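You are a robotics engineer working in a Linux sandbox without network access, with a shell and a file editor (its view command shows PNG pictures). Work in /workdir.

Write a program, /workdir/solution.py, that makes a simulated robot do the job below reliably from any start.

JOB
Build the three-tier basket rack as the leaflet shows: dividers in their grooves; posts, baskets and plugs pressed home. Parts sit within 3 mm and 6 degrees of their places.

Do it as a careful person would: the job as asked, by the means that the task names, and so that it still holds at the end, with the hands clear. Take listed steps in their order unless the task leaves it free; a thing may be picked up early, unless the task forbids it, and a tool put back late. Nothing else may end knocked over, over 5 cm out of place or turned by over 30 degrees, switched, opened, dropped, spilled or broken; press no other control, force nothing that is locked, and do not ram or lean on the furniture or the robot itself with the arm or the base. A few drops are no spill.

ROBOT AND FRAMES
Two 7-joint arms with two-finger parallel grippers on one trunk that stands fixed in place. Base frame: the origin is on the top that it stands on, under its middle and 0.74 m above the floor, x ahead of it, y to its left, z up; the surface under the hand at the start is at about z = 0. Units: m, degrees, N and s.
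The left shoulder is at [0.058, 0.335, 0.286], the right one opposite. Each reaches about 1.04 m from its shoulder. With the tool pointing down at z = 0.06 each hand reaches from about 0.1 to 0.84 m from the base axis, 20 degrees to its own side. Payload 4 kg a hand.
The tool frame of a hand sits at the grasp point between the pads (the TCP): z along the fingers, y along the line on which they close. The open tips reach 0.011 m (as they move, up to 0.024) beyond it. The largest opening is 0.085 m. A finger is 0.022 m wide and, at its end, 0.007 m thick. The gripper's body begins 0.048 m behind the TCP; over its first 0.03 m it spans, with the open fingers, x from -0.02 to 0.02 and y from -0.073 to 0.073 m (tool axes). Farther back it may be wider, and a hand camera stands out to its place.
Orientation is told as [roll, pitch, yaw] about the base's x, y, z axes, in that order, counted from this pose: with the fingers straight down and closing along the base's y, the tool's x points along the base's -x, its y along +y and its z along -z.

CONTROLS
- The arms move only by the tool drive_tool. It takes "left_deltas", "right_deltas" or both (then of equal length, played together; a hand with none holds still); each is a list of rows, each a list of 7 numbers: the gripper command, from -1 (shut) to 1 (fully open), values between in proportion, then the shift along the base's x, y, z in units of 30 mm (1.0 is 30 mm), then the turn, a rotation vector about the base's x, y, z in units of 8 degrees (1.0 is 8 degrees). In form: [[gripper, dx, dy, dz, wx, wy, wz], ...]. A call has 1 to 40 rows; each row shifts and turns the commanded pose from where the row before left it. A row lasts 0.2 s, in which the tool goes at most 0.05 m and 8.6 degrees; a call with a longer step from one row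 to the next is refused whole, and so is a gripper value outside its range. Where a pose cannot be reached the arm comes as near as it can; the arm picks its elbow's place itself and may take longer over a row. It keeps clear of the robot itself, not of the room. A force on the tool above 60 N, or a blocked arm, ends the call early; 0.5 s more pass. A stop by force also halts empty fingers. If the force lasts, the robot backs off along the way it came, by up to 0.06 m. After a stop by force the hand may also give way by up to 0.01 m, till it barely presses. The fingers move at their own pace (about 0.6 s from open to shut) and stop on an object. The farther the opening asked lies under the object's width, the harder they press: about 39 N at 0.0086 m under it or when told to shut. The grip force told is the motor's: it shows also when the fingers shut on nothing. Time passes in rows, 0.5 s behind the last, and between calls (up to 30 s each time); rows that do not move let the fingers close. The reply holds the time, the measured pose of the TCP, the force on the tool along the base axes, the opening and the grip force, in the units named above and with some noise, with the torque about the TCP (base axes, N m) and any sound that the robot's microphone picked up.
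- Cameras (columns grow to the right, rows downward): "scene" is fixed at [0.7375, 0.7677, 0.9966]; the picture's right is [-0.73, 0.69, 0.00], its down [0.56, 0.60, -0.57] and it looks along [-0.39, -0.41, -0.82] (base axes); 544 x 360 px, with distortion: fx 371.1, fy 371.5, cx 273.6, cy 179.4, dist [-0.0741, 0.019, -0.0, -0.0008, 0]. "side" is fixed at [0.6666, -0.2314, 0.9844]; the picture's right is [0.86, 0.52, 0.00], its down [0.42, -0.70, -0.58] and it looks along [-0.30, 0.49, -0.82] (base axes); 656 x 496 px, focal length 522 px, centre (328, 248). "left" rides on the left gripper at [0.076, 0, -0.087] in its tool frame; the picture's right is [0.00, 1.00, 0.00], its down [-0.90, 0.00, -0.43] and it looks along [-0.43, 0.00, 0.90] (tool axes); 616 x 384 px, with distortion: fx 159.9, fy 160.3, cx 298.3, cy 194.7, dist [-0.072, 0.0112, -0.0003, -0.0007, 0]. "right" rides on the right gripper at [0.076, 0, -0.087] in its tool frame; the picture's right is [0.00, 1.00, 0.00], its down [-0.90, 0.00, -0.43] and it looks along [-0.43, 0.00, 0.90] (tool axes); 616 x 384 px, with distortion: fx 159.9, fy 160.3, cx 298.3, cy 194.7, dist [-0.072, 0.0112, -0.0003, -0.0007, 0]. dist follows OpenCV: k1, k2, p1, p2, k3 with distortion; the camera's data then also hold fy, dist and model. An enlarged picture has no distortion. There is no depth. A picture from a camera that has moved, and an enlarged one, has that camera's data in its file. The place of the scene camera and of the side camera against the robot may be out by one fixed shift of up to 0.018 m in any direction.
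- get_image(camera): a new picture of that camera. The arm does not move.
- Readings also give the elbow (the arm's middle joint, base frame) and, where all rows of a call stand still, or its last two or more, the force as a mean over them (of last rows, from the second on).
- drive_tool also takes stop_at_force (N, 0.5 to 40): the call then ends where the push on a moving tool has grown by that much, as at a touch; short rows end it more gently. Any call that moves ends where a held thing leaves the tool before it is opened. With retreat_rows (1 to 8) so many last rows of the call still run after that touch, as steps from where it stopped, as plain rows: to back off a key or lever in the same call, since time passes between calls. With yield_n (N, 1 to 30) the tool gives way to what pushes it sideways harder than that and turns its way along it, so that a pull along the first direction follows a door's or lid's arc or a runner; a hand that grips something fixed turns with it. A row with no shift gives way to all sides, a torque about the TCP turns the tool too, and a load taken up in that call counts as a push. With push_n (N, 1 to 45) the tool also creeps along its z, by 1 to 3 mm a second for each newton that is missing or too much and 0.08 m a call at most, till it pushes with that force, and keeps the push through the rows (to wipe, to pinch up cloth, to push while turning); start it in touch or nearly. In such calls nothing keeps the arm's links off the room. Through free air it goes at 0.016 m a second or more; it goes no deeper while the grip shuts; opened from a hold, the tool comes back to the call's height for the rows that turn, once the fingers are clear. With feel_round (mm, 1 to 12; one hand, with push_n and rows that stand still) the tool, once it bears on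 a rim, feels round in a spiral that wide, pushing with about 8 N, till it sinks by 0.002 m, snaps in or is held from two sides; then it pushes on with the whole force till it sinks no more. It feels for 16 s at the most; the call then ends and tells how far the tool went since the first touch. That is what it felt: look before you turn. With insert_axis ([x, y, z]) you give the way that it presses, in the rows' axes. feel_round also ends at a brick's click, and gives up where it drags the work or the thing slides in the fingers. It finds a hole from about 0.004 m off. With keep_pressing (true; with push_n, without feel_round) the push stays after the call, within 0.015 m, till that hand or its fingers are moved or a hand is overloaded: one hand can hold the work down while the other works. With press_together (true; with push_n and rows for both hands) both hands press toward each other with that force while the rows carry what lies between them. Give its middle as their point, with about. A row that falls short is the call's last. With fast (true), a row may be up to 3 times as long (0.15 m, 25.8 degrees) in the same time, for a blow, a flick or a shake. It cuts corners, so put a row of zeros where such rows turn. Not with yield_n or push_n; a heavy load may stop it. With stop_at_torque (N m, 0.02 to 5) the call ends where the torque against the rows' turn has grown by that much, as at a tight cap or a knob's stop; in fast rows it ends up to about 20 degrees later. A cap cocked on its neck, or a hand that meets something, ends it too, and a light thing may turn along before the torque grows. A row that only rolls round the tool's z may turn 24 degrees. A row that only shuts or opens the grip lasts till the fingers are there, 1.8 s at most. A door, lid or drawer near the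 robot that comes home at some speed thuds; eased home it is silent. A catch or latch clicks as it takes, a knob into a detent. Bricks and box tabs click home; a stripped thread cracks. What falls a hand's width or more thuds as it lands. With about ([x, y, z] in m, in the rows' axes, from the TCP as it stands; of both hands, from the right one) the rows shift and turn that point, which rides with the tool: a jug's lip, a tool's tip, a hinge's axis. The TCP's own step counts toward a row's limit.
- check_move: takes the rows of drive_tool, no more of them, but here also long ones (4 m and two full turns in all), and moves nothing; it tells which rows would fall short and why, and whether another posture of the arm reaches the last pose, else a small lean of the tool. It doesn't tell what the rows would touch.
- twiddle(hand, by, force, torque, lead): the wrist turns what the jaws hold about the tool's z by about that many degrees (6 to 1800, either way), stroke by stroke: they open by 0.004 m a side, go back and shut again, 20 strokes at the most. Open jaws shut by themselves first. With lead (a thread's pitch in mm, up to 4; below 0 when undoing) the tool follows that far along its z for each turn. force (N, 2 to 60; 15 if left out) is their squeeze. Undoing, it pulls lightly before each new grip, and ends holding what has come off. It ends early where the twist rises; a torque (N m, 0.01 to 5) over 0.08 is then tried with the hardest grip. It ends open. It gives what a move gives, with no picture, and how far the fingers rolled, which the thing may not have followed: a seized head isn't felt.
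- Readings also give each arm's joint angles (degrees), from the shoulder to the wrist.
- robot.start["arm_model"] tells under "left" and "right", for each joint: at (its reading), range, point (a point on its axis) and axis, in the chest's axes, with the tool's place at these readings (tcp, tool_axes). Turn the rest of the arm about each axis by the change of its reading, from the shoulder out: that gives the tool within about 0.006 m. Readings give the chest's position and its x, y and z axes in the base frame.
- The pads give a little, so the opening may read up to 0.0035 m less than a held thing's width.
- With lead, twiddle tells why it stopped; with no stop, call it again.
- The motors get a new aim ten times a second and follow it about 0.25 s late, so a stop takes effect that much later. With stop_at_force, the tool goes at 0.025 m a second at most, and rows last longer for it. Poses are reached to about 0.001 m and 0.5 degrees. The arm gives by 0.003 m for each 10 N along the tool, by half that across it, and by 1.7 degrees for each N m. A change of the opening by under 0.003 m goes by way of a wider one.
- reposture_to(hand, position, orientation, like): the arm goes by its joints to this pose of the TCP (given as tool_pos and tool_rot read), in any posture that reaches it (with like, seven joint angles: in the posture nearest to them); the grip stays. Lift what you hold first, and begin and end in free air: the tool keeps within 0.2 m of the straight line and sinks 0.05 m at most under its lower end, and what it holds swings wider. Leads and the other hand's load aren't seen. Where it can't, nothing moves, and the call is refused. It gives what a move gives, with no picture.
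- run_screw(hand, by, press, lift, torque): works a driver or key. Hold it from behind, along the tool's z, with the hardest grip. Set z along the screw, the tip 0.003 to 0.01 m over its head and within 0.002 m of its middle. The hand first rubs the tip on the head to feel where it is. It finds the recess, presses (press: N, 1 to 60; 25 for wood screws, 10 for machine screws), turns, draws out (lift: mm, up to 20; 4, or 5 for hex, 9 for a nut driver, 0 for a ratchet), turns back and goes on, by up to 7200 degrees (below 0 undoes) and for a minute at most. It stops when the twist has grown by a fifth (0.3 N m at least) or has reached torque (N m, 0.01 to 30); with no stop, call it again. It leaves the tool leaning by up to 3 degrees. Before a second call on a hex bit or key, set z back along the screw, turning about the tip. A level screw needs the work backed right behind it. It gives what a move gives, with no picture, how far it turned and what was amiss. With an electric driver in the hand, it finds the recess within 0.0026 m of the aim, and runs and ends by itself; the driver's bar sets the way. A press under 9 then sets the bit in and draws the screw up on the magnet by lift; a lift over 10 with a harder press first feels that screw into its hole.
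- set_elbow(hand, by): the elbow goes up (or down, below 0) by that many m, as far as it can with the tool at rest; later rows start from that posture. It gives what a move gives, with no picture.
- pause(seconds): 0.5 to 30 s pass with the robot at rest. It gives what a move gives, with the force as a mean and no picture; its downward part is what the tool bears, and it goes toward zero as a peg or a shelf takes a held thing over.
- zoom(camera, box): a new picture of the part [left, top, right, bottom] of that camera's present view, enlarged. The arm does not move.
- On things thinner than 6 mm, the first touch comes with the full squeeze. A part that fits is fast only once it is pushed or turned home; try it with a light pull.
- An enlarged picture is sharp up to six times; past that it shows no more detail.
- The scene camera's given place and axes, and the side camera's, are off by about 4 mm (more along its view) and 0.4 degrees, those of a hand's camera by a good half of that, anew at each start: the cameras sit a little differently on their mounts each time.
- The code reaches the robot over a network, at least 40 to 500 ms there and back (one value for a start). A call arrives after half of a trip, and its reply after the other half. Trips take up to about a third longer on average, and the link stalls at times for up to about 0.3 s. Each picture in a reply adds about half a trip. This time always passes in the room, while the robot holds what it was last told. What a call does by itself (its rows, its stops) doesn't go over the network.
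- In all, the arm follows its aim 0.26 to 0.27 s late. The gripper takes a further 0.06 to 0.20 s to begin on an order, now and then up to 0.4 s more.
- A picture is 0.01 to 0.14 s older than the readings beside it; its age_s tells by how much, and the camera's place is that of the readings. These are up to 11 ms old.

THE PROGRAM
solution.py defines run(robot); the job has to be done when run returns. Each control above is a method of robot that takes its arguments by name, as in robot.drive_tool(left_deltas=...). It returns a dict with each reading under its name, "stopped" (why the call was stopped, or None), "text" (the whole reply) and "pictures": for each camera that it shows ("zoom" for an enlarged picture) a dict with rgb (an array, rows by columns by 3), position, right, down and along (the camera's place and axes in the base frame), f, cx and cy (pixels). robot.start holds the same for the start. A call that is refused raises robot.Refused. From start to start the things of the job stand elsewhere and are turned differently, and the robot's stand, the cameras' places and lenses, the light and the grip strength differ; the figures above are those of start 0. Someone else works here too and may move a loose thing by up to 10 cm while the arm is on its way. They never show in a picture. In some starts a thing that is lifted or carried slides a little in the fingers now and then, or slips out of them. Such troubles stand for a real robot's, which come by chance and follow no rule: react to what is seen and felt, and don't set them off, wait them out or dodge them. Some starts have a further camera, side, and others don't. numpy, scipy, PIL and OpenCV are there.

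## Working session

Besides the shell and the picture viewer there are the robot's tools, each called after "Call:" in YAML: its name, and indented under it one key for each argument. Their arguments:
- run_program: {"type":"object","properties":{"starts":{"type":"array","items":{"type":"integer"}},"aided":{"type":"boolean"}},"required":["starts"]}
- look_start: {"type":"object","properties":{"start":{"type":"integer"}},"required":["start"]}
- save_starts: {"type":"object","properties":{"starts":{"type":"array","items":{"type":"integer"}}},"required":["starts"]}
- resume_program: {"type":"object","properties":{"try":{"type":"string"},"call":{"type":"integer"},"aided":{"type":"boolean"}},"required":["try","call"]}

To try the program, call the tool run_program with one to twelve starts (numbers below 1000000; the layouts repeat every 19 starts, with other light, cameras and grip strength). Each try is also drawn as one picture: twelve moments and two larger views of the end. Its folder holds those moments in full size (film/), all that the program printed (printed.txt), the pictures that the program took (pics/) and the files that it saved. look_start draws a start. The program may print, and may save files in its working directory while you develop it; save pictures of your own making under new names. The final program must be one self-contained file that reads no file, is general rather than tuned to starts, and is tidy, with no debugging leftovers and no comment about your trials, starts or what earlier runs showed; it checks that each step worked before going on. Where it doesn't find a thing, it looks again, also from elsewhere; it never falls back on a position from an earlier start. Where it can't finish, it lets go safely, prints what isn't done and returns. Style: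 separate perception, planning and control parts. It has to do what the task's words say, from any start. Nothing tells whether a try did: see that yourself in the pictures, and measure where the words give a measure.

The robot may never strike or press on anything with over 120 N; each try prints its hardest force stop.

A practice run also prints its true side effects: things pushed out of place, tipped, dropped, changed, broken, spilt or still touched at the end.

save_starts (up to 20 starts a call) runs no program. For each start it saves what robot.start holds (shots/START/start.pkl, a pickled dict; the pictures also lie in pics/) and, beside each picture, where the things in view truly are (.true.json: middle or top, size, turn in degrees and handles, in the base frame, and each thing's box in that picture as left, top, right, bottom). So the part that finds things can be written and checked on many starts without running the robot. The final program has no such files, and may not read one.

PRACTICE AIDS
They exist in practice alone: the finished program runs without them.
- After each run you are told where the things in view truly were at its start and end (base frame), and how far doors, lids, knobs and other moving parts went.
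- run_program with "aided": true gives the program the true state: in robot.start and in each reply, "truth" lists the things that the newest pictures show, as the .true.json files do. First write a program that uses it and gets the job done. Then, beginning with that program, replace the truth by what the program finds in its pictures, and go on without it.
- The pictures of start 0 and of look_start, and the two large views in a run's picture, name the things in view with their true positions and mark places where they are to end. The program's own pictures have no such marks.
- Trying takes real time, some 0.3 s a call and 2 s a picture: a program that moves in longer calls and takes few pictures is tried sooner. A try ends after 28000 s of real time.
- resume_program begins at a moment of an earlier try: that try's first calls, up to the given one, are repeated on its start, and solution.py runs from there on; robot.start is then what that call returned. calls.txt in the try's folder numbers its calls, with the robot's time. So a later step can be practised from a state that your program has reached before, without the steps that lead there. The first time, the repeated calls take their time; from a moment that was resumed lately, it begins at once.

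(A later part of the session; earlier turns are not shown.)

```bash
cd /workdir; cat src/60_job.py
```

```text
# ======================================================================================
# The job
# ======================================================================================

class Builder:
    """Takes the leaflet's steps."""

    # How far above its seat a part is clear of it, and how high it may seem when it is in: a divider may have slid in the fingers.
    CLEAR = {"post": 0.019, "plug": 0.0175, "basket": 0.017, "divider": HOVER["divider"]}
    SUNK = {"post": 0.005, "plug": 0.005, "basket": 0.006, "divider": 0.029}
    MOST_FAILURES = 12

    def __init__(self, robot):
        self.workshop = Workshop()
        self.station = Station(robot, self.workshop)
        self.scout = Scout(self.station, self.workshop)
        self.steps = leaflet()
        self.slots = [slot for step in self.steps for slot in step]
        self.loss = None

    @property
    def due_slots(self):
        """The open slots of the first step that is not done."""
        return next(filter(None, ([slot for slot in step if not slot.done] for step in self.steps)), [])

    @property
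    def loaded_arm(self):
        return next((arm for arm in self.station.arms.values() if arm.load), None)

    def seat_of(self, slot):
        return self.workshop.basket(slot.base).pose @ slot.pose

    def build(self):
        self.scout.survey()
        failures = Counter()
        while slots := self.due_slots:
            try:
                self.advance(slots)
            except Trouble as trouble:
                print(f"{slots[0].name}: {trouble}")
                failures[slots[0].name] += 1
                if failures[slots[0].name] > self.MOST_FAILURES:
                    raise Hopeless("a step keeps failing") from trouble
                if self.loaded_arm:
                    self.loaded_arm.load.doubts += 1
                elif isinstance(trouble, Lost):
                    self.workshop.parts.remove(trouble.part)
                    self.loss = trouble

    def advance(self, slots):
        """Does what is next for the open slots. A part with which the hand keeps failing is put down, and looked at anew."""
        if self.loss:
            self.find_again(slots)
        elif self.loaded_arm and self.loaded_arm.load.doubts > 2:
            raise Lost(self.put_down(self.loaded_arm), "was put down")
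        elif any(slot.part for slot in slots):
            self.secure(next(slot for slot in slots if slot.part))
        else:
            self.fill_one(slots)

    def find_again(self, slots):
        """Looks for the lost part, which may have dropped into a slot."""
        seats = [self.seat_of(slot) for slot in slots]
        part = self.scout.find(self.loss.part.kind, self.loss.part.colour, self.loss.place, seats)
        self.loss = None
        for slot, seat in zip(slots, seats):
            if part and has_entered(part.kind, part.pose, seat):
                slot.part = part

    def fill_one(self, slots):
        kind, colour, base = slots[0].kind, slots[0].colour, self.workshop.basket(slots[0].base)
        seats = [self.seat_of(slot) for slot in slots]
        if not self.loaded_arm:
            hand, grasp = self.choose_grasp(kind, colour, seats)
            if kind == "basket" and grasp.part.pose[2, 3] < base.pose[2, 3] + BASKET_HEIGHT:
                self.check_tier(slots[0], hand, grasp)
            self.fetch(hand, grasp)
        if self.loaded_arm.load.hold.passing:
            self.hand_over(self.loaded_arm, seats)
        self.insert(self.loaded_arm, *self.bring(self.loaded_arm, base, slots))

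    def check_tier(self, slot, hand, grasp):
        """Looks whether the tier under a basket's slot is whole, and aims the slot at the tops of its posts. The hand looks
        turned as it will hold the basket, so that its camera errs alike both times. If the basket had gone astray, it may
        have struck the dividers."""
        arm, base = self.station.arms[hand], self.workshop.basket(slot.base)
        posts, dividers = ([below for below in self.slots if (below.base, below.kind) == (slot.base, kind)] for kind in ("post", "divider"))
        load = Load(grasp.part, inverse(grasp.hold.pose), grasp.hold)
        tool = plan_seat(arm.planner, grasp.posture, load, [self.seat_of(slot)])[1] @ grasp.hold.pose
        poses = self.scout.measure_posts(base, [post.pose for post in posts], hand, yaw_of(tool))
        poses += [self.scout.inspect("divider", "", self.seat_of(divider)) for divider in dividers if grasp.part.examined]
        for below, pose in zip(posts + dividers, poses):
            below.done = pose is not None and is_home(below.kind, pose, self.seat_of(below))
        if not all(below.done for below in posts + dividers):
            raise Trouble("a part under it is no longer home")
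        slot.pose = fit_on_points(pose_of(TIER * UP), SOCKETS, transform(inverse(base.pose), np.array(poses)[:4, :3, 3]))

    # --- Taking a part ---

    def plan_taking(self, part, seats):
        """The hand and grasp that suit a part best, or None."""
        grasps = {hand: plan_grasp(arm.planner.alone(), arm.posture, part, seats) for hand, arm in self.station.arms.items()}
        for hand in sorted(filter(grasps.get, HANDS), key=lambda hand: grasps[hand].cost + 0.6 * self.station.is_parked(hand)):
            arm, grasp = self.station.arms[hand], grasps[hand]
            if arm.planner.alone().route(arm.posture, grasp.posture, grasp.hold.opening):
                return hand, grasp
        return None

    def choose_grasp(self, kind, colour, seats):
        """The hand and grasp for one of the loose parts."""
        if not self.workshop.loose(kind, colour) and not self.scout.find(kind, colour, None, seats):
            raise Hopeless(f"a {colour or 'further'} {kind} is not to be seen")
        for part in self.workshop.in_turn(kind, colour):
            if plan := self.plan_taking(part, seats):
                return plan
        raise Lost(part, "cannot be taken where it is thought to be")

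    def approach(self, hand, grasp, aside=0.0):
        """Brings the open hand to where it starts for a grasp, or so far beside that; gives the arm."""
        arm = self.station.use(hand)
        arm.set_opening(grasp.hold.opening)
        above = shifted(grasp.pose, grasp.retreat + aside * grasp.pose[:3, 1])
        arm.travel(above, arm.linkage.solve(above, near=grasp.posture)[0][0])
        return arm

    def fetch(self, hand, grasp):
        """Takes and lifts a loose part, after a last look at it."""
        part, kind = grasp.part, grasp.part.kind
        arm = self.approach(hand, grasp, 0.06 * (kind == "divider" and not part.examined))
        examined, part.examined = part.examined, False
        if not examined and not self.scout.confirm(hand, part):
            raise Lost(part, "is not where it was seen")
        load = self.grip(arm, grasp)
        self.workshop.vacant.append(Part(kind, part.pose))
        arm.load, start = load, arm.pose
        if arm.probe(grasp.retreat, 12):
            arm.probe((start - arm.pose)[:3, 3], 4)
            self.let_go(arm, self.workshop.vacant.pop().pose, False)
            raise Lost(part, "does not come free")

    def grip(self, arm, grasp):
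        """Moves the open fingers round a part and shuts them on it; gives the load."""
        hold, way = grasp.hold, -unit(grasp.retreat)
        arm.move_to(shifted(grasp.pose, grasp.retreat))
        goal = shifted(grasp.pose, -0.008 * hold.feels * way)
        arm.probe((goal - arm.pose)[:3, 3], 6)
        blocked = (goal - arm.pose)[:3, 3] @ way > 0.003
        if not blocked:
            if gap_between(goal, arm.pose) > 0.0012:
                arm.move_to(goal)
            if hold.feels:
                arm.probe(0.012 * way, 2.5)
            arm.set_opening(0)
        if blocked or abs(arm.opening - hold.width) > min(0.004, 0.6 * hold.width):
            width = arm.opening
            arm.planner.shunned.append(grasp.pose)
            arm.set_opening(hold.opening)
            arm.glide(grasp.retreat)
            raise Lost(grasp.part, "was missed: the fingers " + ("met something" if blocked else f"shut at {width * 1000:.0f} mm"))
        miss = (inverse(arm.pose) @ grasp.pose)[:3, 3] * (1, 0, 1)
        return Load(grasp.part, shifted(inverse(hold.pose), miss), hold, int(lean_of(grasp.part.pose) > 2))

    def hand_over(self, giver, seats):
        """Passes a part that was picked up from a fall to the other hand, which takes it by its top.
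        Each try holds the part out in another way."""
        taker, load = self.station.other(giver.hand), giver.load
        places = seats + [place.pose for place in self.workshop.stands(load.part.kind)]
        self.station.use(giver.hand)
        offer = plan_offer(giver.planner, taker.planner, giver.posture, taker.posture, load, places)
        if offer is None:
            raise Trouble(f"the hands cannot meet to pass the {load.part.name}")
        giver.planner.shunned.append(offer[0])
        giver.travel(*offer)
        self.scout.measure_load(giver)
        planner = self.station.mind(taker.hand).planner
        grasp = plan_grasp(planner, taker.posture, load.part, seats, True) or plan_grasp(planner, taker.posture, load.part, places, True)
        if grasp is None:
            raise Trouble(f"the {taker.hand} hand cannot get at the {load.part.name}")
        taker.set_opening(grasp.hold.opening)
        taker.travel(shifted(grasp.pose, grasp.retreat), grasp.posture)
        taken = self.grip(taker, grasp)
        giver.load, taker.load = None, replace(taken, doubts=1)
        giver.set_opening(load.hold.opening)
        giver.glide(-0.06 * giver.pose[:3, 2])

    # --- Putting it in ---

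    def bring(self, arm, base, slots):
        """Carries the load above one of the slots; gives that slot and the part's pose in it."""
        kind = arm.load.part.kind
        for _ in range(3):
            plan = plan_seat(self.station.use(arm.hand).planner, arm.posture, arm.load, [self.seat_of(slot) for slot in slots])
            if plan is None:
                raise Lost(self.put_down(arm), f"cannot be brought to its place by the {arm.hand} hand")
            which, seat, posture = plan
            local, before = inverse(base.pose) @ seat, arm.load.pose
            arm.travel(shifted(seat @ inverse(before), HOVER[kind] * UP), posture)
            self.scout.measure_load(arm)
            if angle_between(before, arm.load.pose) < 5:
                break
        if kind != "basket":
            self.scout.measure_basket(base, self.station.cameras[arm.hand].view(transform(base.pose, HOLES), 2))
        return slots[which], base.pose @ local

    def touch_down(self, arm):
        return arm.probe(-(self.CLEAR[arm.load.part.kind] + 0.008) * UP, 4)

    def goes_in(self, arm, seat, snaps):
        """Lowers the load onto its place in the rack, and tells whether it is in. A basket is rubbed round on the posts
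        until it sinks; a post or plug is pressed."""
        kind = arm.load.part.kind
        if kind == "basket":
            arm.push_down(3)
            for radius in (0.0015, 0.0025, 0.0035):
                if arm.load_pose[2, 3] - seat[2, 3] > 0.005:
                    arm.rub(radius, 3)
            self.scout.measure_load(arm)
        elif not self.touch_down(arm):
            return False
        elif kind != "divider":
            arm.push_down(14)
        return self.station.link.snaps > snaps or misplacement(kind, arm.load_pose, seat)[1] < self.SUNK[kind]

    def feel_into(self, arm, seat, doubts, goes_in):
        """Tries the load at a seat and round it until it goes in, or is caught there; tells whether it did."""
        kind = arm.load.part.kind
        for offset in search_pattern(kind, seat, doubts):
            start = shifted(seat @ inverse(arm.load.pose), offset + self.CLEAR[kind] * UP)
            arm.move_to(start, 0.0007)
            if goes_in() or arm.probe((start - arm.pose)[2, 3] * UP, 8):
                return True
        arm.glide((HOVER[kind] - self.CLEAR[kind]) * UP)
        return False

    def insert(self, arm, slot, seat):
        """Sets the load into its place and lets go of it there. Only what has snapped home is done with."""
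        snaps = self.station.link.snaps
        if not self.feel_into(arm, seat, arm.load.doubts, lambda: self.goes_in(arm, seat, snaps)):
            raise Trouble(f"the {arm.load.part.name} did not go in")
        slot.part = self.let_go(arm, seat, True)
        slot.done = slot.kind in ("post", "plug") and self.station.link.snaps > snaps

    def let_go(self, arm, pose, fitted):
        part, hold, arm.load = arm.load.part, arm.load.hold, None
        part.pose, part.fitted = pose, fitted
        arm.set_opening(hold.opening)
        arm.glide(HOVER[part.kind] * UP)
        return part

    def secure(self, slot):
        """Makes sure by sight and by pressing on it that the part in a slot is home."""
        part, height = slot.part, np.inf
        kind, seat = part.kind, turned_like(part.kind, self.seat_of(slot), part.pose)
        for _ in range(4):
            pose = self.scout.inspect(kind, part.colour, seat)
            slot.part, part.fitted = None, False
            if pose is None:
                raise Lost(part, "is not in its place")
            part.pose, part.examined = pose, True
            if not has_entered(kind, pose, seat):
                break
            if (height < 0.0015 and lean_of(pose) < 1.5) or (is_home(kind, pose, seat) and (height < 0.004 or kind == "divider")):
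                part.pose, part.fitted, part.examined = shifted(seat, (pose - seat)[:3, 3] * (1, 1, 0)), True, False
                slot.part, slot.done = part, True
                return
            if kind == "post" and lean_of(pose) > 1.5:
                self.set_straight(part, seat)
            height = self.press(part, seat[2, 3] - pose[2, 3], self.workshop.basket(slot.base))
        raise Trouble(f"the {part.name} is not home")

    def set_straight(self, post, seat):
        """Grips a post that leans in its socket, and stands it upright."""
        plan = self.plan_taking(post, [seat])
        if plan is None:
            raise Trouble("no hand can get at a post that leans")
        arm, grasp = self.approach(*plan), plan[1]
        load = self.grip(arm, grasp)
        post.pose = level_pose((*seat[:2, 3], post.pose[2, 3]), yaw_of(post.pose @ grasp.turn))
        try:
            arm.move_to(post.pose @ inverse(load.pose))
        finally:
            arm.set_opening(grasp.hold.opening)
            arm.glide(grasp.retreat)

    def press(self, part, sink, base):
        """Presses a finger tip on the middle of a part that should sink by so much; gives how far it stayed above that."""
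        place, retreat = transform(part.pose, (0, 0, FLOOR_LEVEL if part.kind == "basket" else 0)), 0.035 * UP
        plans = {hand: plan_press(arm.planner.alone(), arm.posture, place, retreat, [part, base])
                 for hand, arm in self.station.arms.items()}
        hand = min(HANDS, key=lambda hand: plans[hand][0] + 1.5 * self.station.is_parked(hand) if plans[hand] else np.inf)
        if plans[hand] is None:
            raise Trouble(f"no hand reaches the top of the {part.name}")
        _, goal, posture = plans[hand]
        arm = self.station.use(hand)
        arm.set_opening(0)
        arm.travel(shifted(goal, retreat), posture)
        touched = arm.probe(-retreat + (sink - 0.004) * UP, 3)
        if touched:
            arm.push_down(14)
        height = arm.pose[2, 3] - goal[2, 3] - sink
        arm.glide(retreat + 0.02 * UP)
        return height if touched else np.inf

    # --- Letting go without a result ---

    def put_down(self, arm):
        """Sets the load where such a part stood; one that is not yet held by its top goes back where it lay."""
        kind = arm.load.part.kind
        places = self.workshop.vacant[-1:] if arm.load.hold.passing else self.workshop.stands(kind)
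        plan = places and plan_seat(self.station.use(arm.hand).planner, arm.posture, arm.load, [place.pose for place in places])
        if not plan:
            raise Trouble(f"there is no place to put the {arm.load.part.name} down")
        which, seat, posture = plan
        arm.travel(shifted(seat @ inverse(arm.load.pose), HOVER[kind] * UP), posture)
        most = self.SUNK[kind] if kind in ("post", "divider") else np.inf
        if not self.feel_into(arm, seat, 2, lambda: self.touch_down(arm) and arm.load_pose[2, 3] - seat[2, 3] < most):
            raise Trouble(f"the {arm.load.part.name} did not go back into its holder")
        self.workshop.vacant.remove(places[which])
        return self.let_go(arm, seat, False)

    def lower(self, arm):
        """Lowers the load where it is, until something bears it."""
        for _ in range(4):
            if arm.probe(-0.12 * UP, 4):
                break
        self.let_go(arm, arm.load_pose, False)

    def finish(self):
        """Leaves both hands empty and clear of the work."""
        for release in (self.put_down, self.lower):
            if self.loaded_arm:
                with reporting():
                    release(self.loaded_arm)
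        for hand in HANDS:
            with reporting():
                self.station.park(hand)


@contextmanager
def reporting():
    try:
        yield
    except (Trouble, Hopeless) as trouble:
        print(f"Stopped: {trouble}.")


def run(robot):
    builder = Builder(robot)
    with reporting():
        builder.build()
    builder.finish()
    for slot in builder.slots:
        if not slot.done:
            print(f"Not done: the {slot.name}.")
    if not builder.due_slots:
        print("The rack is built.")
```

```bash
cd /workdir; cat src/50_scout.py
```

```text
# ======================================================================================
# Looking: where the cameras go, and what is made of their pictures
# ======================================================================================

def area_corners(area, height=BOARD):
    return lattice(area[::2], area[1::2], (height,))


def area_around(place, reach):
    return np.r_[place[:2] - reach, place[:2] + reach]


def area_of(points):
    return np.r_[points[:, :2].min(0), points[:, :2].max(0)]


class Scout:
    """Points the cameras, and keeps the workshop up to date with what they see."""

    AREA = (0.08, -0.29, 0.54, 0.79)
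    GROUND_TOPS = (BOARD + BASKET_HEIGHT, TABLE + BASKET_HEIGHT)

    def __init__(self, station, workshop):
        self.station, self.workshop = station, workshop

    def _look(self, points, distance, slant, bearing=None, least=2.0, first=None):
        """A picture of the points by the first hand's camera or the handier one, or else by the other; None where neither can."""
        leftness = np.mean(points, 0)[1] - 0.22 + 0.12 * (self.station.is_parked("right") - self.station.is_parked("left"))
        for hand in HANDS[::1 if (first == "left" if first else leftness > 0) else -1]:
            self.station.use(hand)
            view = self.station.look(hand, points, distance, slant, bearing, least=least)
            if view:
                return view
        return None

    def _sweep(self, bearing):
        """Pictures of the work area strip by strip, each with the area that it shows."""
        x0, y0, x1, y1 = self.AREA
        for low, high in itertools.pairwise(np.linspace(y0, y1, 5)):
            view = self._look(area_corners((x0, low, x1, high)), 0.42, 25, bearing)
            if view:
                yield view, (x0, max(y0, low - 0.14), x1, min(y1, high + 0.14))

    # --- The kit as it is laid out ---

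    def survey(self):
        """Finds the kit. Until it is known, the arms keep above its tallest part."""
        workshop = self.workshop
        workshop.ground.pose = pose_of((BOARD + POST_LENGTH) * UP)
        fits = {"post": [], "divider": [], "plug": []}
        for bearings in ((35, -35), (0,), (75, -75)):
            shots = [shot for bearing in bearings for shot in self._sweep(bearing)]
            for colour in ("blue", "pink", "yellow"):
                if not workshop.basket(colour):
                    self._note_basket(colour, [view for view, _ in shots])
            for kind in filter(workshop.missing, fits):
                stances = standing(kind, BOARD) + (standing(kind, TABLE) if kind == "plug" else [])
                fits[kind] += [fit for view, area in shots for fit in search(view, kind, stances, area, workshop.bulky)]
                self._note(kind, fits[kind])
            if not any(map(workshop.missing, ("basket", "post", "divider"))):
                break
        workshop.ground.pose = pose_of(BOARD * UP)
        if not workshop.basket("blue"):
            raise Hopeless("the blue basket is not to be seen")

    def _note_basket(self, colour, views):
        pose = find_basket(views, colour, (BLUE_TOP,) if colour == "blue" else self.GROUND_TOPS)
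        if pose is not None:
            self.workshop.add(Part("basket", self._calibrate(pose) if colour == "blue" else pose, colour, colour == "blue"))

    def _note(self, kind, fits):
        """Adds the parts that several pictures show at one place, as far as such parts are still missing."""
        for pose in agreed_on(kind, fits):
            if self.workshop.missing(kind) and self.workshop.is_free(middle_of(kind, pose)):
                self.workshop.add(Part(kind, pose))

    def _calibrate(self, pose):
        """Corrects the cameras' mounts by the blue basket, which stands at about the pose; gives its exact pose."""
        sightings = []
        for hand in HANDS:
            self.station.use(hand)
            for wrist, distance, slant in ((-100, 0.20, 10), (-30, 0.27, 45), (35, 0.32, 8), (100, 0.22, 30)):
                view = self.station.look(hand, transform(pose, BASKET_HULL), distance, slant, wrist=wrist)
                sightings.append(view and sight_basket(view, "blue", pose, FREE))
        sightings = [sighting for sighting in sightings if sighting and gap_between(sighting.pose, pose) < 0.012]
        if len(sightings) < 4:
            raise Hopeless("the blue basket is not seen well enough to set the cameras by it")
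        return calibrate(sightings, [self.station.cameras[hand].mount for hand in HANDS], BLUE_TOP)

    # --- A part that was moved or has fallen ---

    def _shots(self, place):
        """Pictures from all sides of a place, if one is given, and then of the whole work area. Each comes with
        the area that it shows and with the basket that it looks into, if any."""
        def into(baskets, bearing):
            for basket in baskets:
                rim = transform(basket.pose, SOCKETS)
                yield self._look(rim, 0.27, 15, bearing, 1.6), area_of(rim), basket

        baskets = self.workshop.open_baskets
        for bearing in (40, -50, 130, -140) if place is not None else ():
            area = area_around(place, 0.16)
            yield self._look(area_corners(area), 0.34, 20, bearing), area, None
            yield from into([basket for basket in baskets if np.hypot(*(basket.pose[:2, 3] - place[:2])) < 0.22], bearing)
        for bearing in (35, -35, 90, -90):
            yield from ((view, area, None) for view, area in self._sweep(bearing))
            yield from into(baskets, bearing)

    def _candidates(self, kind, view, area, basket):
        """The poses at which a picture seems to show a part that is not yet known, the likeliest first."""
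        if basket:
            floor = basket.pose[2, 3] + FLOOR_LEVEL
            stances = standing(kind, floor) + lying(kind, floor + 0.15 * HEIGHT[kind])
            known = [part for part in self.workshop.bulky if part.kind not in ("basket", "leg")]
        else:
            stances, known = standing(kind, BOARD) + standing(kind, TABLE) + lying(kind, BOARD), self.workshop.bulky
        least = {"plug": 0.48, "post": 0.40, "divider": 0.34}[kind]
        return [fit.pose for fit in search(view, kind, stances, area, known)[:2] if fit.support > least]

    def _examine(self, kind, pose, view):
        """The exact pose of a part that a picture seems to show, from close pictures of it; None if it is not there."""
        facing = bearing_of(pose[:3, 0 if kind == "divider" else 2]) + 90
        looks = [self._look(corners_of(kind, pose, 0.025), 0.21, 28, facing + turn, 1.6) for turn in (0, 90, 180)]
        views = [view, *filter(None, looks)]
        fit = pin_down(views, kind, pose)
        return settled(kind, fit.pose) if len(views) > 1 and fit.support > 0.4 and looks_right_in(views, kind, fit.pose) else None

    def _poses_seen(self, kind, colour, place, seats):
        """The exact poses at which a missing part is seen, as the search goes on: above its seats first."""
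        for seat in seats:
            if kind != "basket" and place is not None and np.hypot(*(seat[:2, 3] - place[:2])) < 0.03:
                yield self.inspect(kind, colour, seat)
        tried = []
        for view, area, basket in self._shots(place):
            if view and kind == "basket":
                yield find_basket([view], colour, (*self.GROUND_TOPS, *(seat[2, 3] for seat in seats)))
            elif view:
                for pose in self._candidates(kind, view, area, basket):
                    if sum(np.linalg.norm(middle_of(kind, pose) - other) < 0.025 for other in tried) < 2:
                        tried.append(middle_of(kind, pose))
                        yield self._examine(kind, pose, view)

    def find(self, kind, colour, place, seats):
        """Looks for a missing part, first round the place where it last was; gives it, or None."""
        for pose in self._poses_seen(kind, colour, place, seats):
            if pose is not None and self.workshop.is_free(middle_of(kind, pose)):
                self.workshop.parts.append(Part(kind, pose, colour, examined=True))
                return self.workshop.parts[-1]
        return None

    # --- Measuring and checking ---

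    def confirm(self, hand, part):
        """Whether the hand's camera sees a loose part stand about where it was; if so, its pose is brought up to date."""
        camera, kind = self.station.cameras[hand], part.kind
        if lean_of(part.pose) > 2:
            return False
        if kind == "basket":
            view = camera.view(corners_of(kind, part.pose, 0.012), 1.3)
            sighting = sight_basket(view, part.colour, part.pose, FREE, 40)
            if not (sighting and rim_agrees(view, part.colour, sighting.pose)):
                return False
            pose = at_rest(sighting.pose, self.GROUND_TOPS)
        else:
            view = camera.view(corners_of(kind, part.pose, 0.02))
            fits = [fit for stances in (standing, upside_down) for fit in search(
                view, kind, stances(kind, BOARD) + stances(kind, TABLE), area_around(part.pose[:3, 3], 0.015), tries=8)]
            fit = fits and likeliest([view], kind, fits)
            if not fit or fit.support < 0.42 or lean_of(fit.pose) > 35:
                return False
            pose = fit.pose
        part.pose = turned_like(kind, pose, part.pose)
        return True

    def measure_basket(self, basket, view):
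        """Brings the place of a basket of the rack up to date, if the picture shows its floor."""
        sighting = sight_basket(view, basket.colour, basket.pose)
        if sighting and gap_between(sighting.pose, basket.pose) < 0.008:
            basket.pose = sighting.pose

    def measure_posts(self, basket, places, hand, bearing):
        """The poses of the posts that should stand at these places on a basket; None for one that is not there."""
        corners = np.vstack([corners_of("post", basket.pose @ place, 0.008) for place in places])
        view = self._look(corners, 0.32, 0, bearing, 1.4, hand)
        if view:
            self.measure_basket(basket, view)
        poses = []
        for seat in basket.pose @ np.array(places):
            fit = view and Matcher([view], "post", seat, (0.001, 0.001, 0.0003, 0.012, 0.012, 0), seat @ pose_of(-POST_LENGTH * UP)).best()
            poses.append(fit.pose if fit and fit.support > 0.4 else self.inspect("post", "", seat))
        return poses

    def _side_view(self, arm, points):
        """A picture of what an arm holds, taken by the other hand's camera from the side of a finger; or None."""
        other = self.station.other(arm.hand)
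        side = arm.pose[:3, 1] * np.sign(arm.pose[:3, 1] @ (other.linkage.shoulder - arm.pose[:3, 3]))
        view = self.station.look(other.hand, points, 0.30, 55, bearing_of(side))
        self.station.mind(arm.hand)
        if view:
            arm.hide_in(view)
        return view

    def measure_load(self, arm):
        """Finds how a held part sits in the fingers. Where that is in doubt, the other hand's camera looks as well,
        which also shows a long slide."""
        load, camera = arm.load, self.station.cameras[arm.hand]
        kind, guess = load.part.kind, arm.load_pose
        if kind == "basket":
            sighting = sight_basket(camera.view(transform(guess, HOLES)), load.part.colour, guess, FREE)
            if sighting:
                arm.correct_load(sighting.pose)
            return
        downhill = unit(arm.pose[:3, 1] * arm.pose[2, 1] - UP)
        corners = corners_of(kind, guess, 0.012)
        own = (kind == "post" or load.hold.passing) and camera.view(corners)
        side = load.doubts and self._side_view(arm, np.vstack([corners, corners + 0.015 * downhill]))
        if own or side:
            views, doubt = list(filter(None, (own, side))), (0.003, 0.0005, 0.003, 0.004, 0.06, 0.004)
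            fits = {slide: Matcher(views, kind, shifted(guess, slide * downhill), doubt, arm.pose @ pose_of(0.012 * UP)).best()
                    for slide in ((0, 0.010, 0.020) if side and kind != "plug" else (0,))}
            fit = fits[max(fits, key=lambda slide: fits[slide].merit - 4 * slide)]
            if fit.support > 0.4 and (load.doubts or max(misplacement(kind, fit.pose, guess)) > 0.0025):
                arm.correct_load(fit.pose)

    def inspect(self, kind, colour, seat):
        """The pose of a part that should be in its seat, as pictures show it; None if it is not about there."""
        if kind == "basket":
            for bearing in (None, 90, -90):
                view = self._look(transform(seat, SOCKETS), 0.22, 10, bearing, 1.6)
                sighting = view and sight_basket(view, colour, seat, FREE, 40)
                if sighting:
                    return sighting.pose
            return None
        view = self._look(corners_of(kind, seat, 0.02), 0.22, 30, yaw_of(seat) + 90 if kind == "divider" else None)
        if view is None:
            return None
        fit = Matcher([view], kind, seat, (0.002, 0.002, 0.002, 0.04, 0.04, 0.03 * (kind == "divider"))).best()
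        if kind != "plug" and fit.support > 0.3 and is_home(kind, fit.pose, seat) and looks_right_in([view], kind, fit.pose):
            return fit.pose
        return self._examine(kind, seat, view)
```

```bash
cd /workdir; cat src/25_edges.py
```

```text
# --- Posts, plugs and dividers: found and measured by their outlines ---

def _lathe(*profile):
    angles = np.arange(36) * np.pi / 18
    return np.array([(r * np.cos(a), r * np.sin(a), z) for r, z in profile for a in angles])


def _plate(*corners):
    return np.array([(i * x, j * 0.0012, z) for x, z in corners for i in (-1, 1) for j in (-1, 1)])


def _slot(x):
    half = ((-0.0028, 0.0086), (-0.0014, 0.0103), (0.0014, 0.0103), (0.0028, 0.0086))
    return np.array([(x + i * dx, 0, -0.031 + i * dz) for i in (1, -1) for dx, dz in half])


# Each part as convex pieces, and the marks on it: closed lines, with the sides from which they are seen.
PIECES = {
    "post": [_lathe((0.00745, 0), (0.00845, -0.002), (0.00845, -0.0933)),
             _lathe((0.00665, -0.0933), (0.00665, -0.103), (0.0054, -0.105))],
    "plug": [_lathe((0.0087, 0), (0.0101, -0.0028), (0.0101, -0.0117)),
             _lathe((0.0066, -0.0117), (0.0066, -0.0203), (0.0051, -0.023))],
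    "divider": [_plate((0.0613, -0.013), (0.0572, -0.0455), (0.0545, -0.049)), _plate((0.014, 0), (0.0195, -0.013))],
}
MARKS = {
    "post": [(_lathe((0.00645, 0)), [(0, 0, 1)])],
    "plug": [],
    "divider": [(_slot(x), [(0, 1, 0), (0, -1, 0)]) for x in (np.arange(8) - 3.5) * 0.0126],
}


def outline(view, kind, pose, count, whole=False):
    """About so many points (base frame) on the edges that a part shows, each with a second one farther along its edge.
    Unless the whole is asked for, points outside the picture or behind its screens are left out."""
    loops = []
    for piece in PIECES[kind]:
        points = transform(pose, piece)
        loops.append(points[_hull(view.project(points))])
    eye = transform(inverse(pose), view.pose[:3, 3])
    marks = [transform(pose, line) for line, faces in MARKS[kind] if (np.array(faces) @ unit(eye - line[0])).max() > 0.35]
    corners = [view.project(loop) for loop in loops + marks]
    lengths = [np.linalg.norm(np.roll(loop, -1, 0) - loop, axis=1) + 1e-9 for loop in corners]
    spacing = sum(map(np.sum, lengths)) / count
    in_front = (0, 1) if kind == "divider" else (int(eye[2] < PIECES[kind][0][:, 2].min()),)
    pairs = []
    for i, (loop, length) in enumerate(zip(loops + marks, lengths)):
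        ends = np.cumsum(length)
        along = np.arange(spacing / 2, ends[-1], spacing)
        k = np.searchsorted(ends, along)
        sides = (np.roll(loop, -1, 0) - loop)[k]
        spots = loop[k] + (1 - (ends[k] - along) / length[k])[:, None] * sides
        pixels = view.project(spots)
        shown = whole | view.shows(spots)
        for j in in_front if i < len(loops) else ():
            shown &= (j == i) | ~_inside(pixels, corners[j], 1.0)
        pairs.append(np.stack([spots, spots + 0.001 * unit(sides)], 1)[shown])
    return np.concatenate(pairs)


def in_picture(view, pairs):
    """The pixels of an outline's points, and the normals of its edges there."""
    pixels = view.project(pairs)
    return pixels[..., 0, :], unit((pixels[..., 1, :] - pixels[..., 0, :])[..., ::-1] * (1, -1))


def edge_image(view, blur):
    """For each pixel: twice the direction of its edge as a vector no longer than 1, and the edge's strength."""
    if blur not in view.edges:
        rgb = cv2.GaussianBlur(view.rgb.astype(np.float32), (0, 0), blur)
        total = rgb.sum(2, keepdims=True) + 45
        tones = np.concatenate([np.log(total), rgb @ np.float32([[4, -2], [0, 4], [-4, -2]]) / total], 2)
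        gx, gy = (cv2.Sobel(tones, -1, *order, scale=blur / 8) for order in ((1, 0), (0, 1)))
        xx, yy, xy = (gx * gx).sum(2), (gy * gy).sum(2), (gx * gy).sum(2)
        floor = 0.012 ** 2 + 4 * np.median(xx + yy)
        view.edges[blur] = np.dstack([(xx - yy) / (xx + yy + floor), 2 * xy / (xx + yy + floor), np.sqrt(xx + yy)]).astype(np.float32)
    return view.edges[blur]


def _doubled(normals):
    return np.stack([normals[..., 0] ** 2 - normals[..., 1] ** 2, 2 * normals[..., 0] * normals[..., 1]], -1)


def _agreement(view, blur, pixels, normals):
    """How well edges with these normals lie at each set of pixels: 1 at best, 0 by chance."""
    return (sample(edge_image(view, blur), pixels)[..., :2] * _doubled(normals)).sum(-1).mean(-1)


def _blur_for(view, place, length):
    """The blur (px) that evens out so many m at a place."""
    pixels = length * view.focal[0] / np.linalg.norm(place - view.pose[:3, 3])
    return float(2.0 ** np.clip(np.round(np.log2(pixels)), 0, 3))


def _nearest_edges(view, pixels, normals, reach):
    """For each pixel, how far along its normal the best edge lies, and how clear that edge is (0 to 1)."""
    steps = np.arange(-reach - 0.5, reach + 0.6, 0.5)
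    found = sample(edge_image(view, 1.0), pixels[:, None] + steps[:, None] * normals[:, None])
    clear, strength = (found[..., :2] * _doubled(normals)[:, None]).sum(-1)[:, 1:-1], found[..., 2]
    before, here, after = strength[:, :-2], strength[:, 1:-1], strength[:, 2:]
    merit = np.maximum(clear, 0) * here ** 0.3 * ((here >= before) & (here > after)) / (1 + (steps[1:-1] / reach) ** 2)
    at = np.arange(len(pixels)), merit.argmax(1)
    bend = np.maximum(2 * here[at] - before[at] - after[at], 1e-9)
    return steps[1:-1][at[1]] + np.clip(0.25 * (after[at] - before[at]) / bend, -0.5, 0.5), np.where(merit[at] > 0, clear[at], 0)


@dataclass
class Fit:
    """A pose that fits a part's outline; support is the share of the outline that was seen there."""
    pose: np.ndarray
    support: float
    merit: float


class Matcher:
    """Fits a part to views. The part may be off its guess by the doubt: shifts and turns (rad) in a frame."""

    def __init__(self, views, kind, guess, doubt, frame=None):
        self.views, self.kind, self.doubt = views, kind, np.array(doubt, float)
        self.frame = pose_of(middle_of(kind, guess)) if frame is None else frame
        self.local = inverse(self.frame) @ guess

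    def _pose(self, x):
        return nudged(self.frame, x * self.doubt) @ self.local

    def _outlines(self, x, count):
        """The views that show the part at x, each with its outline there."""
        outlines = [(view, outline(view, self.kind, self._pose(x), count)) for view in self.views]
        return [(view, pairs) for view, pairs in outlines if len(pairs) > count / 4]

    def _edges(self, x, reach):
        """For the outlines at x: the gaps (px) to the pictures' edges, how clear those are, and how x changes the gaps."""
        nearby = [self._pose(x + step) @ inverse(self._pose(x)) for step in 0.01 * np.eye(6)]
        for view, pairs in self._outlines(x, 140):
            pixels, normals = in_picture(view, pairs)
            moves = np.stack([view.project(transform(other, pairs[:, 0])) - pixels for other in nearby], 2) / 0.01
            yield *_nearest_edges(view, pixels, normals, reach), np.einsum("pkd,pk->pd", moves, normals)

    def _starts(self, count, samples):
        """Places within the doubt where the blurred edges agree best, some way apart."""
        tries = np.random.default_rng(0).uniform(-2.2, 2.2, (samples, 6)) * np.linspace(0, 1, samples)[:, None] ** 0.25
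        steps = tries * self.doubt
        turns = self.frame[:3, :3] @ Rotation.from_rotvec(steps[:, 3:]).as_matrix()
        scores, shifts = -0.01 * (tries ** 2 * (self.doubt > 0)).sum(1), []
        for view, pairs in self._outlines(np.zeros(6), 70):
            moved = transform(inverse(self.frame), pairs) @ turns.transpose(0, 2, 1)[:, None]
            pixels, normals = in_picture(view, moved + transform(self.frame, steps[:, :3])[:, None, None])
            blur = _blur_for(view, self.frame[:3, 3], 0.12 * self.doubt[:3].max())
            scores = scores + _agreement(view, blur, pixels, normals) / len(self.views)
            shifts.append(((pixels - pixels[0]) * normals[0]).sum(2) / blur)
        starts = []
        while shifts and len(starts) < count and np.isfinite(scores.max()):
            best = scores.argmax()
            starts.append(tries[best])
            scores[np.hstack([shift - shift[best] for shift in shifts]).std(1) < 1.2] = -np.inf
        return starts

    def refine(self, x=np.zeros(6), reaches=(6, 4, 2.5, 2)):
        for reach in reaches:
            rows = list(self._edges(x, reach))
            if not rows:
                return Fit(self._pose(x), 0.0, 0.0)
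            gaps, clear, slopes = (np.concatenate(column) for column in zip(*rows))
            step = np.zeros(6)
            for width in (reach / 1.5, reach / 2.5, reach / 3.5, reach / 3.5):
                weights = 0.3 * clear / (1 + ((gaps - slopes @ step) / width) ** 2) ** 2
                step = np.linalg.solve((slopes.T * weights) @ slopes + np.eye(6), slopes.T @ (weights * gaps) - x)
            x = x + step
        support = float(np.mean(clear * np.exp(-0.5 * ((gaps - slopes @ step) / 0.9) ** 2)))
        return Fit(self._pose(x), support, support - 0.01 * float(x @ x))

    def best(self, starts=4, samples=4000, reaches=(6, 4, 2.5, 2)):
        return best_of(self.refine(x, reaches) for x in [np.zeros(6)] + self._starts(starts, samples))


def best_of(fits):
    return max(fits, key=lambda fit: fit.merit)


def likeliest(views, kind, fits):
    """Of fits in different attitudes, the one that explains most of the views' edges; each view may be a little off."""
    def evidence(view, pose):
        fit = Matcher([view], kind, pose, (0.001, 0.001, 0.001, 0.02, 0.02, 0.02)).refine()
        return (fit.support - 0.25) * len(outline(view, kind, fit.pose, 140)) / 40

    return max(fits, key=lambda fit: fit.merit + np.mean([evidence(view, fit.pose) for view in views]))


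# Points that show a part's own colour.
SKINS = {
    "post": lattice((0,), (0,), np.linspace(-0.085, -0.012, 9)),
    "plug": lattice((-0.004, 0, 0.004), (-0.004, 0, 0.004), (-0.004,)),
    "divider": np.vstack([lattice(np.linspace(-0.05, 0.05, 9), (0,), (-0.016,)), lattice((-0.008, 0, 0.008), (0,), (-0.005,))]),
}


def paleness(view):
    """1 where a pixel is white or grey, 0 where it is coloured or black."""
    rgb = cv2.GaussianBlur(view.rgb.astype(np.float32), (0, 0), 0.7)
    total = rgb.sum(2) + 20
    tint = np.hypot((rgb[..., 0] - rgb[..., 2]) / total - 0.02, 1.3 * (rgb @ np.float32([-1, 2, -1])) / total)
    return (np.clip((0.21 - tint) / 0.07, 0, 1) * np.clip((total - 70) / 50, 0, 1)).astype(np.float32)


def _edge_on(view, kind, pose):
    return kind == "divider" and abs(unit(view.pose[:3, 3] - pose[:3, 3]) @ pose[:3, 1]) < 0.2


def _wood_round(view, kind, pose):
    """The share of a part's outline that has something warmer in colour than the part beside it."""
    def warmth(pixels):
        rgb = sample(view.rgb, pixels[None])[0].astype(float)
        return (rgb[:, 0] - rgb[:, 2]) / (rgb.sum(1) + 20)

    pixels, normals = in_picture(view, outline(view, kind, pose, 200))
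    own = np.median(warmth(view.project(transform(pose, SKINS[kind]))))
    return np.mean(np.maximum(warmth(pixels + 3 * normals), warmth(pixels - 3 * normals)) > own + 0.05) if len(pixels) else 0.0


def _looks_right(view, kind, pose, pale):
    """Whether the picture has the part's colour at the pose. A divider that stands on the board also has wood round it,
    and a plug's top is no darker than what is round it."""
    on_board = lean_of(pose) < 35 and pose[2, 3] < BOARD + HEIGHT[kind] + 0.005
    if _edge_on(view, kind, pose) or (kind == "divider" and on_board and _wood_round(view, kind, pose) < 0.66):
        return False
    pixels = view.project(transform(pose, SKINS[kind]))[None]
    if kind == "plug" and lean_of(pose) < 35:
        light = view.rgb.sum(2, dtype=np.float32)
        around = view.project(transform(pose, _lathe((0.017, -0.006))))[None]
        if np.median(sample(light, pixels)) < 0.85 * np.median(sample(light, around)):
            return False
    return sample(pale, pixels).mean() > 0.45


def _peaks(view, kind, stances, area, pale):
    """Poses at which the outline agrees with the picture better than nearby, the best first."""
    tile, grain = 0.072, 0.003
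    low, high = np.array(area[:2]), np.array(area[2:])
    counts = np.ceil((high - low) / tile).astype(int)
    size = (high - low) / counts
    spots = [np.linspace(-side / 2, side / 2, 1 + int(np.ceil(side / grain))) for side in size]
    shifts, peaks = lattice(*spots, (0,)), []
    for cell, stance in itertools.product(lattice(*map(range, counts)), stances):
        pose = shifted(stance, (*(low + (cell + 0.5) * size), 0))
        if _edge_on(view, kind, pose) or not view.sees(pose[:3, 3] + shifts[::37]).any():
            continue
        likely = np.flatnonzero(sample(pale, view.project(transform(pose, SKINS[kind]) + shifts[:, None])).mean(1) > 0.35)
        if len(likely):
            pairs = outline(view, kind, pose, 60, whole=True)
            scores = np.zeros((len(spots[0]), len(spots[1])), np.float32)
            scores.flat[likely] = _agreement(view, _blur_for(view, pose[:3, 3], 0.0016),
                                             view.project(pairs[:, 0] + shifts[likely, None]), in_picture(view, pairs)[1])
            tops = np.flatnonzero((scores > 0.22) & (scores == cv2.dilate(scores, np.ones((5, 5), np.uint8))))
            peaks += [(scores.flat[i], shifted(pose, shifts[i])) for i in tops]
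    return [pose for _, pose in sorted(peaks, key=lambda peak: -peak[0])]


def doubt_for(kind, pose):
    """How far a loose part may be from where a search puts it: shifts and turns (rad) in the base's axes."""
    if lean_of(pose) > 35:
        return (0.004, 0.004, 0.007, 0.06, 0.06, 0.15 if kind == "plug" else 0.07)
    return (0.003, 0.003, 0.0007, 0, 0, 0.06 * (kind == "divider"))


def search(view, kind, stances, area, hidden_by=(), tries=36):
    """Fits of parts in one of the stances anywhere in an area (least x and y, greatest x and y), the best first.
    Places in line with the parts of hidden_by are left out."""
    pale = paleness(view)
    covers = [view.project(transform(part.pose, BASKET_HULL) if part.kind == "basket"
                           else corners_of(part.kind, part.pose, -0.001)) for part in hidden_by]
    covers = [cover[_hull(cover)] for cover in covers]
    tried, fits = [], []
    for pose in _peaks(view, kind, stances, area, pale):
        middle = middle_of(kind, pose)
        if (sum(np.linalg.norm(middle - other) < 0.022 for other in tried) >= (8 if lean_of(pose) > 35 else 3)
                or any(_inside(view.project(middle[None]), cover, 0.0)[0] for cover in covers)):
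            continue
        tried.append(middle)
        fit = Matcher([view], kind, pose, doubt_for(kind, pose)).refine(reaches=(3 * _blur_for(view, middle, 0.0012), 5, 3, 2))
        if view.shows(transform(fit.pose, SKINS[kind])).mean() > 0.6 and _looks_right(view, kind, fit.pose, pale):
            fits.append(fit)
        if len(tried) == tries:
            break
    return distinct(kind, fits)


def distinct(kind, fits):
    """The best fit at each place, the best first."""
    kept = []
    for fit in sorted(fits, key=lambda fit: -fit.merit):
        if all(np.linalg.norm(middle_of(kind, fit.pose) - middle_of(kind, other.pose)) > 0.022 for other in kept):
            kept.append(fit)
    return kept


def agreed_on(kind, fits):
    """The poses on which fits from several pictures agree, the surest first."""
    def weight(fit):
        return sum(other.support * np.exp(-0.5 * (gap_between(fit.pose, other.pose) / 0.007) ** 2)
                   for other in fits if other.support > 0.38)

    return [fit.pose for fit in distinct(kind, [replace(fit, merit=weight(fit)) for fit in fits]) if fit.merit > 0.82]


def pin_down(views, kind, pose):
    """The best fit in all views of a part that the first shows at about this pose.
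    From one view neither its distance nor its lean is known, and its ends look much alike."""
    middle, length = middle_of(kind, pose), pose[:3, 0 if kind == "divider" else 2]
    ray = unit(views[0].pose[:3, 3] - middle)
    across = unit(np.cross(ray, length))
    frame = pose_of(middle + 0.012 * ray, np.column_stack([np.cross(across, ray), across, ray]))
    doubt = (0.004, 0.003, 0.013, 0.3, 0.25, 0.03) if kind == "divider" else (0.006, 0.001, 0.013, 0, 0.4, 0.02)
    rough = Matcher(views, kind, shifted(pose, 0.012 * ray), doubt, frame).best(8, 12000, (12, 8, 5, 3, 2)).pose
    guesses = [guess for guess in (rough, flipped(kind, rough)) if kind == "plug" or lean_of(guess) < 160]
    for stance in standing(kind, 0) + lying(kind, 0)[::2] if kind == "plug" else ():
        guesses.append(shifted(stance, middle_of(kind, rough) - middle_of(kind, stance)))
    doubt = (0.003,) * 3 + (0.15 if kind == "plug" else 0.06,) * 3
    return likeliest(views, kind, [Matcher(views, kind, guess, doubt).best(3) for guess in guesses])


def looks_right_in(views, kind, pose):
    return np.mean([_looks_right(view, kind, pose, paleness(view)) for view in views]) >= 0.5


def settled(kind, pose):
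    """A fitted pose, made upright if it nearly is; a lying post's or plug's with its x pointing down."""
    if lean_of(pose) < {"plug": 12, "post": 3, "divider": 3}[kind]:
        return level_pose(pose[:3, 3], yaw_of(pose))
    if kind == "divider" or abs(pose[2, 2]) > 0.97:
        return pose
    side = unit(np.cross(UP, pose[:3, 2]))
    return pose_of(pose[:3, 3], np.column_stack([np.cross(side, pose[:3, 2]), side, pose[:3, 2]]))


def find_basket(views, colour, tops):
    """The pose of a basket that a picture shows as a whole, with its top at about one of the heights, or None."""
    sightings = [sight_basket(view, colour, guess, FREE, 30)
                 for view in views for top in tops for guess in basket_outlines(view, colour, top)]
    sightings = [sighting for sighting in sightings if sighting and rim_agrees(sighting.view, colour, sighting.pose)]
    return at_rest(max(sightings, key=lambda sighting: len(sighting.holes)).pose, tops) if sightings else None


def at_rest(pose, tops):
    """A basket's pose, made level at the nearest of the heights if it is close to that."""
    top = min(tops, key=lambda top: abs(top - pose[2, 3]))
    return level_pose((*pose[:2, 3], top), yaw_of(pose)) if lean_of(pose) < 2.5 and abs(top - pose[2, 3]) < 0.008 else pose


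def fit_on_points(pose, local, points):
    """The pose shifted and turned in the level so that its local points come nearest to the points."""
    def misfit(x):
        return (transform(nudged(pose, (x[0], x[1], 0, 0, 0, x[2])), local) - points)[:, :2].ravel() * 1000

    x = least_squares(misfit, np.zeros(3), x_scale=0.001).x
    return nudged(pose, (x[0], x[1], 0, 0, 0, x[2]))
```

```bash
cd /workdir; cat dev/cover.py dev/plan.py dev/drops.py dev/ed.py; cat dev/build dev/f
```

```text
"""planning coverage over the resting poses of dev/fall.py"""
exec(open('/workdir/dev/plan.py').read())
from multiprocessing import Pool
def one(a):
    n,i=a; E=pickle.load(open(f'/workdir/tmp/rest_{n}.pk','rb'))[i]
    if E[2,3]<-.03: return n,i,'floor',0,0
    t=time.time(); B=stage(n); s=B.due_slots[0]; part=Part(s.kind,at_rest(E,Scout.GROUND_TOPS) if s.kind=='basket' else settled(s.kind,E),s.colour,examined=True); B.workshop.parts.append(part)
    if any(has_entered(s.kind,E,q) for q in seats(B)): return n,i,'in',0,0
    p=B.plan_taking(part,seats(B))
    return n,i,'none' if not p else ('pass' if p[1].hold.passing else 'direct')+p[0][0],p[1].cost if p else 0,time.time()-t
if __name__=='__main__':
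    ns=list(eval(sys.argv[1])); N=int(sys.argv[2]) if len(sys.argv)>2 else 60
    with Pool(2) as P: R=P.map(one,[(n,i) for n in ns for i in range(N)],4)
    pickle.dump(R,open('/workdir/tmp/cover.pk','wb'))
    for n in ns:
        kind=stage(n).due_slots[0].kind; E=pickle.load(open(f'/workdir/tmp/rest_{n}.pk','rb')); r=[x for x in R if x[0]==n]
        print(n,kind,dict(Counter(x[2] for x in r)),f'time {np.mean([x[4] for x in r]):.1f}/{max(x[4] for x in r):.1f}')
        print('    ',' '.join(f'{x[1]}:{(middle_of(kind,E[x[1]])*1000).round().astype(int).tolist()}/{lean_of(E[x[1]]):.0f}'.replace(' ','') for x in r if x[2]=='none')[:600])
"""offline planning helpers"""
exec(open('/workdir/dev/off.py').read())
class _R:
    class Refused(Exception): pass
    def __init__(s,n): s.start=pickle.load(open(f'/workdir/shots/{n}/start.pkl','rb'))
def world(path):
    """builder with the workshop as it was at a picture"""
    p=pickle.load(open(path+'.pkl','rb')); n=int(os.path.dirname(path).split('start')[-1])%19
    B=Builder(_R(n)); W=B.workshop
    for k,c,f,P in p['parts']:
        if c=='blue': W.add(Part(k,P,c,f))
        elif k not in ('ground','leg'): W.parts.append(Part(k,P,c,f))
    B.station.link.readings.update({k:v for k,v in p['readings'].items() if k!='truth'})
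    for x in W.parts:
        if 'holder' in x.kind and not any(y.kind==x.kind[:-7] and gap_between(x.pose,y.pose)<0.01 for y in W.parts): W.vacant.append(Part(x.kind[:-7],x.pose))
    for s in B.slots:
        b=W.basket(s.base)
        if b and b.fitted:
            s.part=next((x for x in W.parts if x.fitted and x.kind==s.kind and gap_between(x.pose,B.seat_of(s))<0.01),None); s.done=s.part is not None
    return B
def stage(n_done,dx=0.0,pink=((0.2,-0.02),85)):
    """a made-up workshop with so many slots done"""
    B=Builder(_R(12 if dx else 0)); W=B.workshop
    W.add(Part('basket',level_pose((0.218+dx,0.3,BLUE_TOP),90),'blue',True)); W.add(Part('basket',level_pose((pink[0][0]+dx,pink[0][1],0.06),pink[1]),'pink')); W.add(Part('basket',level_pose((0.218+dx,0.605,0.06),90),'yellow'))
    for x in (.35,.415):
        for y in (-.105,-.059,-.013,.033): W.add(Part('post',level_pose((x+dx,y,0.1195))))
    for y in (.55,.595,.64,.685): W.add(Part('divider',level_pose((.385+dx,y,.061))))
    for p in [(0.35,-0.19,0.023),(0.488,-0.151,0.023),(0.485,0.18,0.023),(0.49,0.437,0.023)]: W.add(Part('plug',level_pose(np.add(p,(dx,0,0)))))
    for i,s in enumerate(B.slots[:n_done+1]):
        x=W.in_turn(s.kind,s.colour)[0]; W.vacant.append(Part(x.kind,x.pose))
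        if i==n_done: W.parts.remove(x)
        else: x.pose,x.fitted,s.part,s.done=B.seat_of(s),True,x,True
    for h in HANDS:
        P=Station.PARKED[h]; B.station.link.readings.update({h+'_tool_pos':P[:3,3],h+'_tool_rot':[0,0,-140],h+'_joint angles':np.degrees(B.station.parked[h])})
    return B
def seats(B): return [B.seat_of(s) for s in B.due_slots]


# deliberate drops, to practise the recovery
DROP = {"divider": 0.45, "post": 0.3, "basket": 0.35, "plug": 0.55}
Builder.MOST_FAILURES = 14
_rng = [None]
def _release(arm, shift):
    load = arm.load; arm.load = None
    log('  @DROP', load.part.name, 'at', (arm.pose @ load.pose)[:3, 3])
    arm.command = float(np.interp(load.hold.width + 0.02, arm.OPENINGS, arm.COMMANDS)); arm._drive(np.tile(np.r_[shift, 0, 0, 0] / 3, (3, 1)))
    arm.load = load; arm.set_opening(0)
_travel = Arm.travel
def _travel2(self, pose, posture=None):
    load = self.load
    if _rng[0] is None: _rng[0] = np.random.default_rng(int(abs(self.link.robot.start['left_tool_pos'][0]) * 1e4) + SEED)
    rng = _rng[0]
    if load and not getattr(load.part, 'seen', False) and not load.doubts and not load.hold.passing:
        load.part.seen = True
        if rng.random() < DROP[load.part.kind]:
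            route = [self.posture] + self.planner.route(self.posture, posture, self.opening, load)
            ends = np.cumsum([0] + [np.abs(b - a).max() for a, b in zip(route, route[1:])])
            u = np.clip(rng.uniform(-0.05, 1.1), 0, 1) * ends[-1]
            at = lambda u: np.array([np.interp(u, ends, column) for column in np.array(route).T])
            for e, q in zip(ends[1:], route[1:]):
                if e < u: self._reposture(self.linkage.forward(q)[0][0], q)
            if u > 0: self._reposture(self.linkage.forward(at(u))[0][0], at(u))
            ahead = self.linkage.forward(at(u + 0.12))[0][0][:3, 3] - self.pose[:3, 3]
            _release(self, ahead * (u > 0))
    return _travel(self, pose, posture)
Arm.travel = _travel2
_find = Scout.find
def _find2(self, *a):
    r = _find(self, *a)
    if r: r.seen = True
    return r
Scout.find = _find2
CAP = 1800
_advance = Builder.advance
def _advance2(self, slots):
    if self.station.link.readings['t'] > CAP: raise Hopeless('time cap')
    _advance(self, slots)
Builder.advance = _advance2
SEED = 0
def edit(path,*pairs):
    path='/workdir/'+path; s=open(path).read()
    for old,new in pairs:
        if isinstance(old,tuple):
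            i=s.index(old[0]); old=s[i:s.index(old[1],i+1)] if old[1] else s[i:]
        assert old in s,(path,old); s=s.replace(old,new,1)
    open(path,'w').write(s)
#!/bin/bash
# dev/build            -> final file;   dev/build extra.py ... -> with debug and extras appended
cd /workdir
if [ $# -eq 0 ]; then cat src/*.py > solution.py; else cat src/*.py dev/debug.py "$@" > solution.py; fi
python -c "import ast;ast.parse(open('solution.py').read())" && wc -l solution.py
#!/bin/bash
# dev/f RUN FROM TO : compact log
awk -v a=$2 -v b=$3 '/^#[0-9]+/{n=substr($1,2)+0} n>=a && n<=b' /workdir/runs/*$1/log.txt | sed 's/STOP:stopped.*/STOP/; s/ T\[[^]]*\]//; s/  */ /g' | grep -v "zoom\|repos err\|d=\[0. 0. 0.\] ->" | cut -c1-170
```

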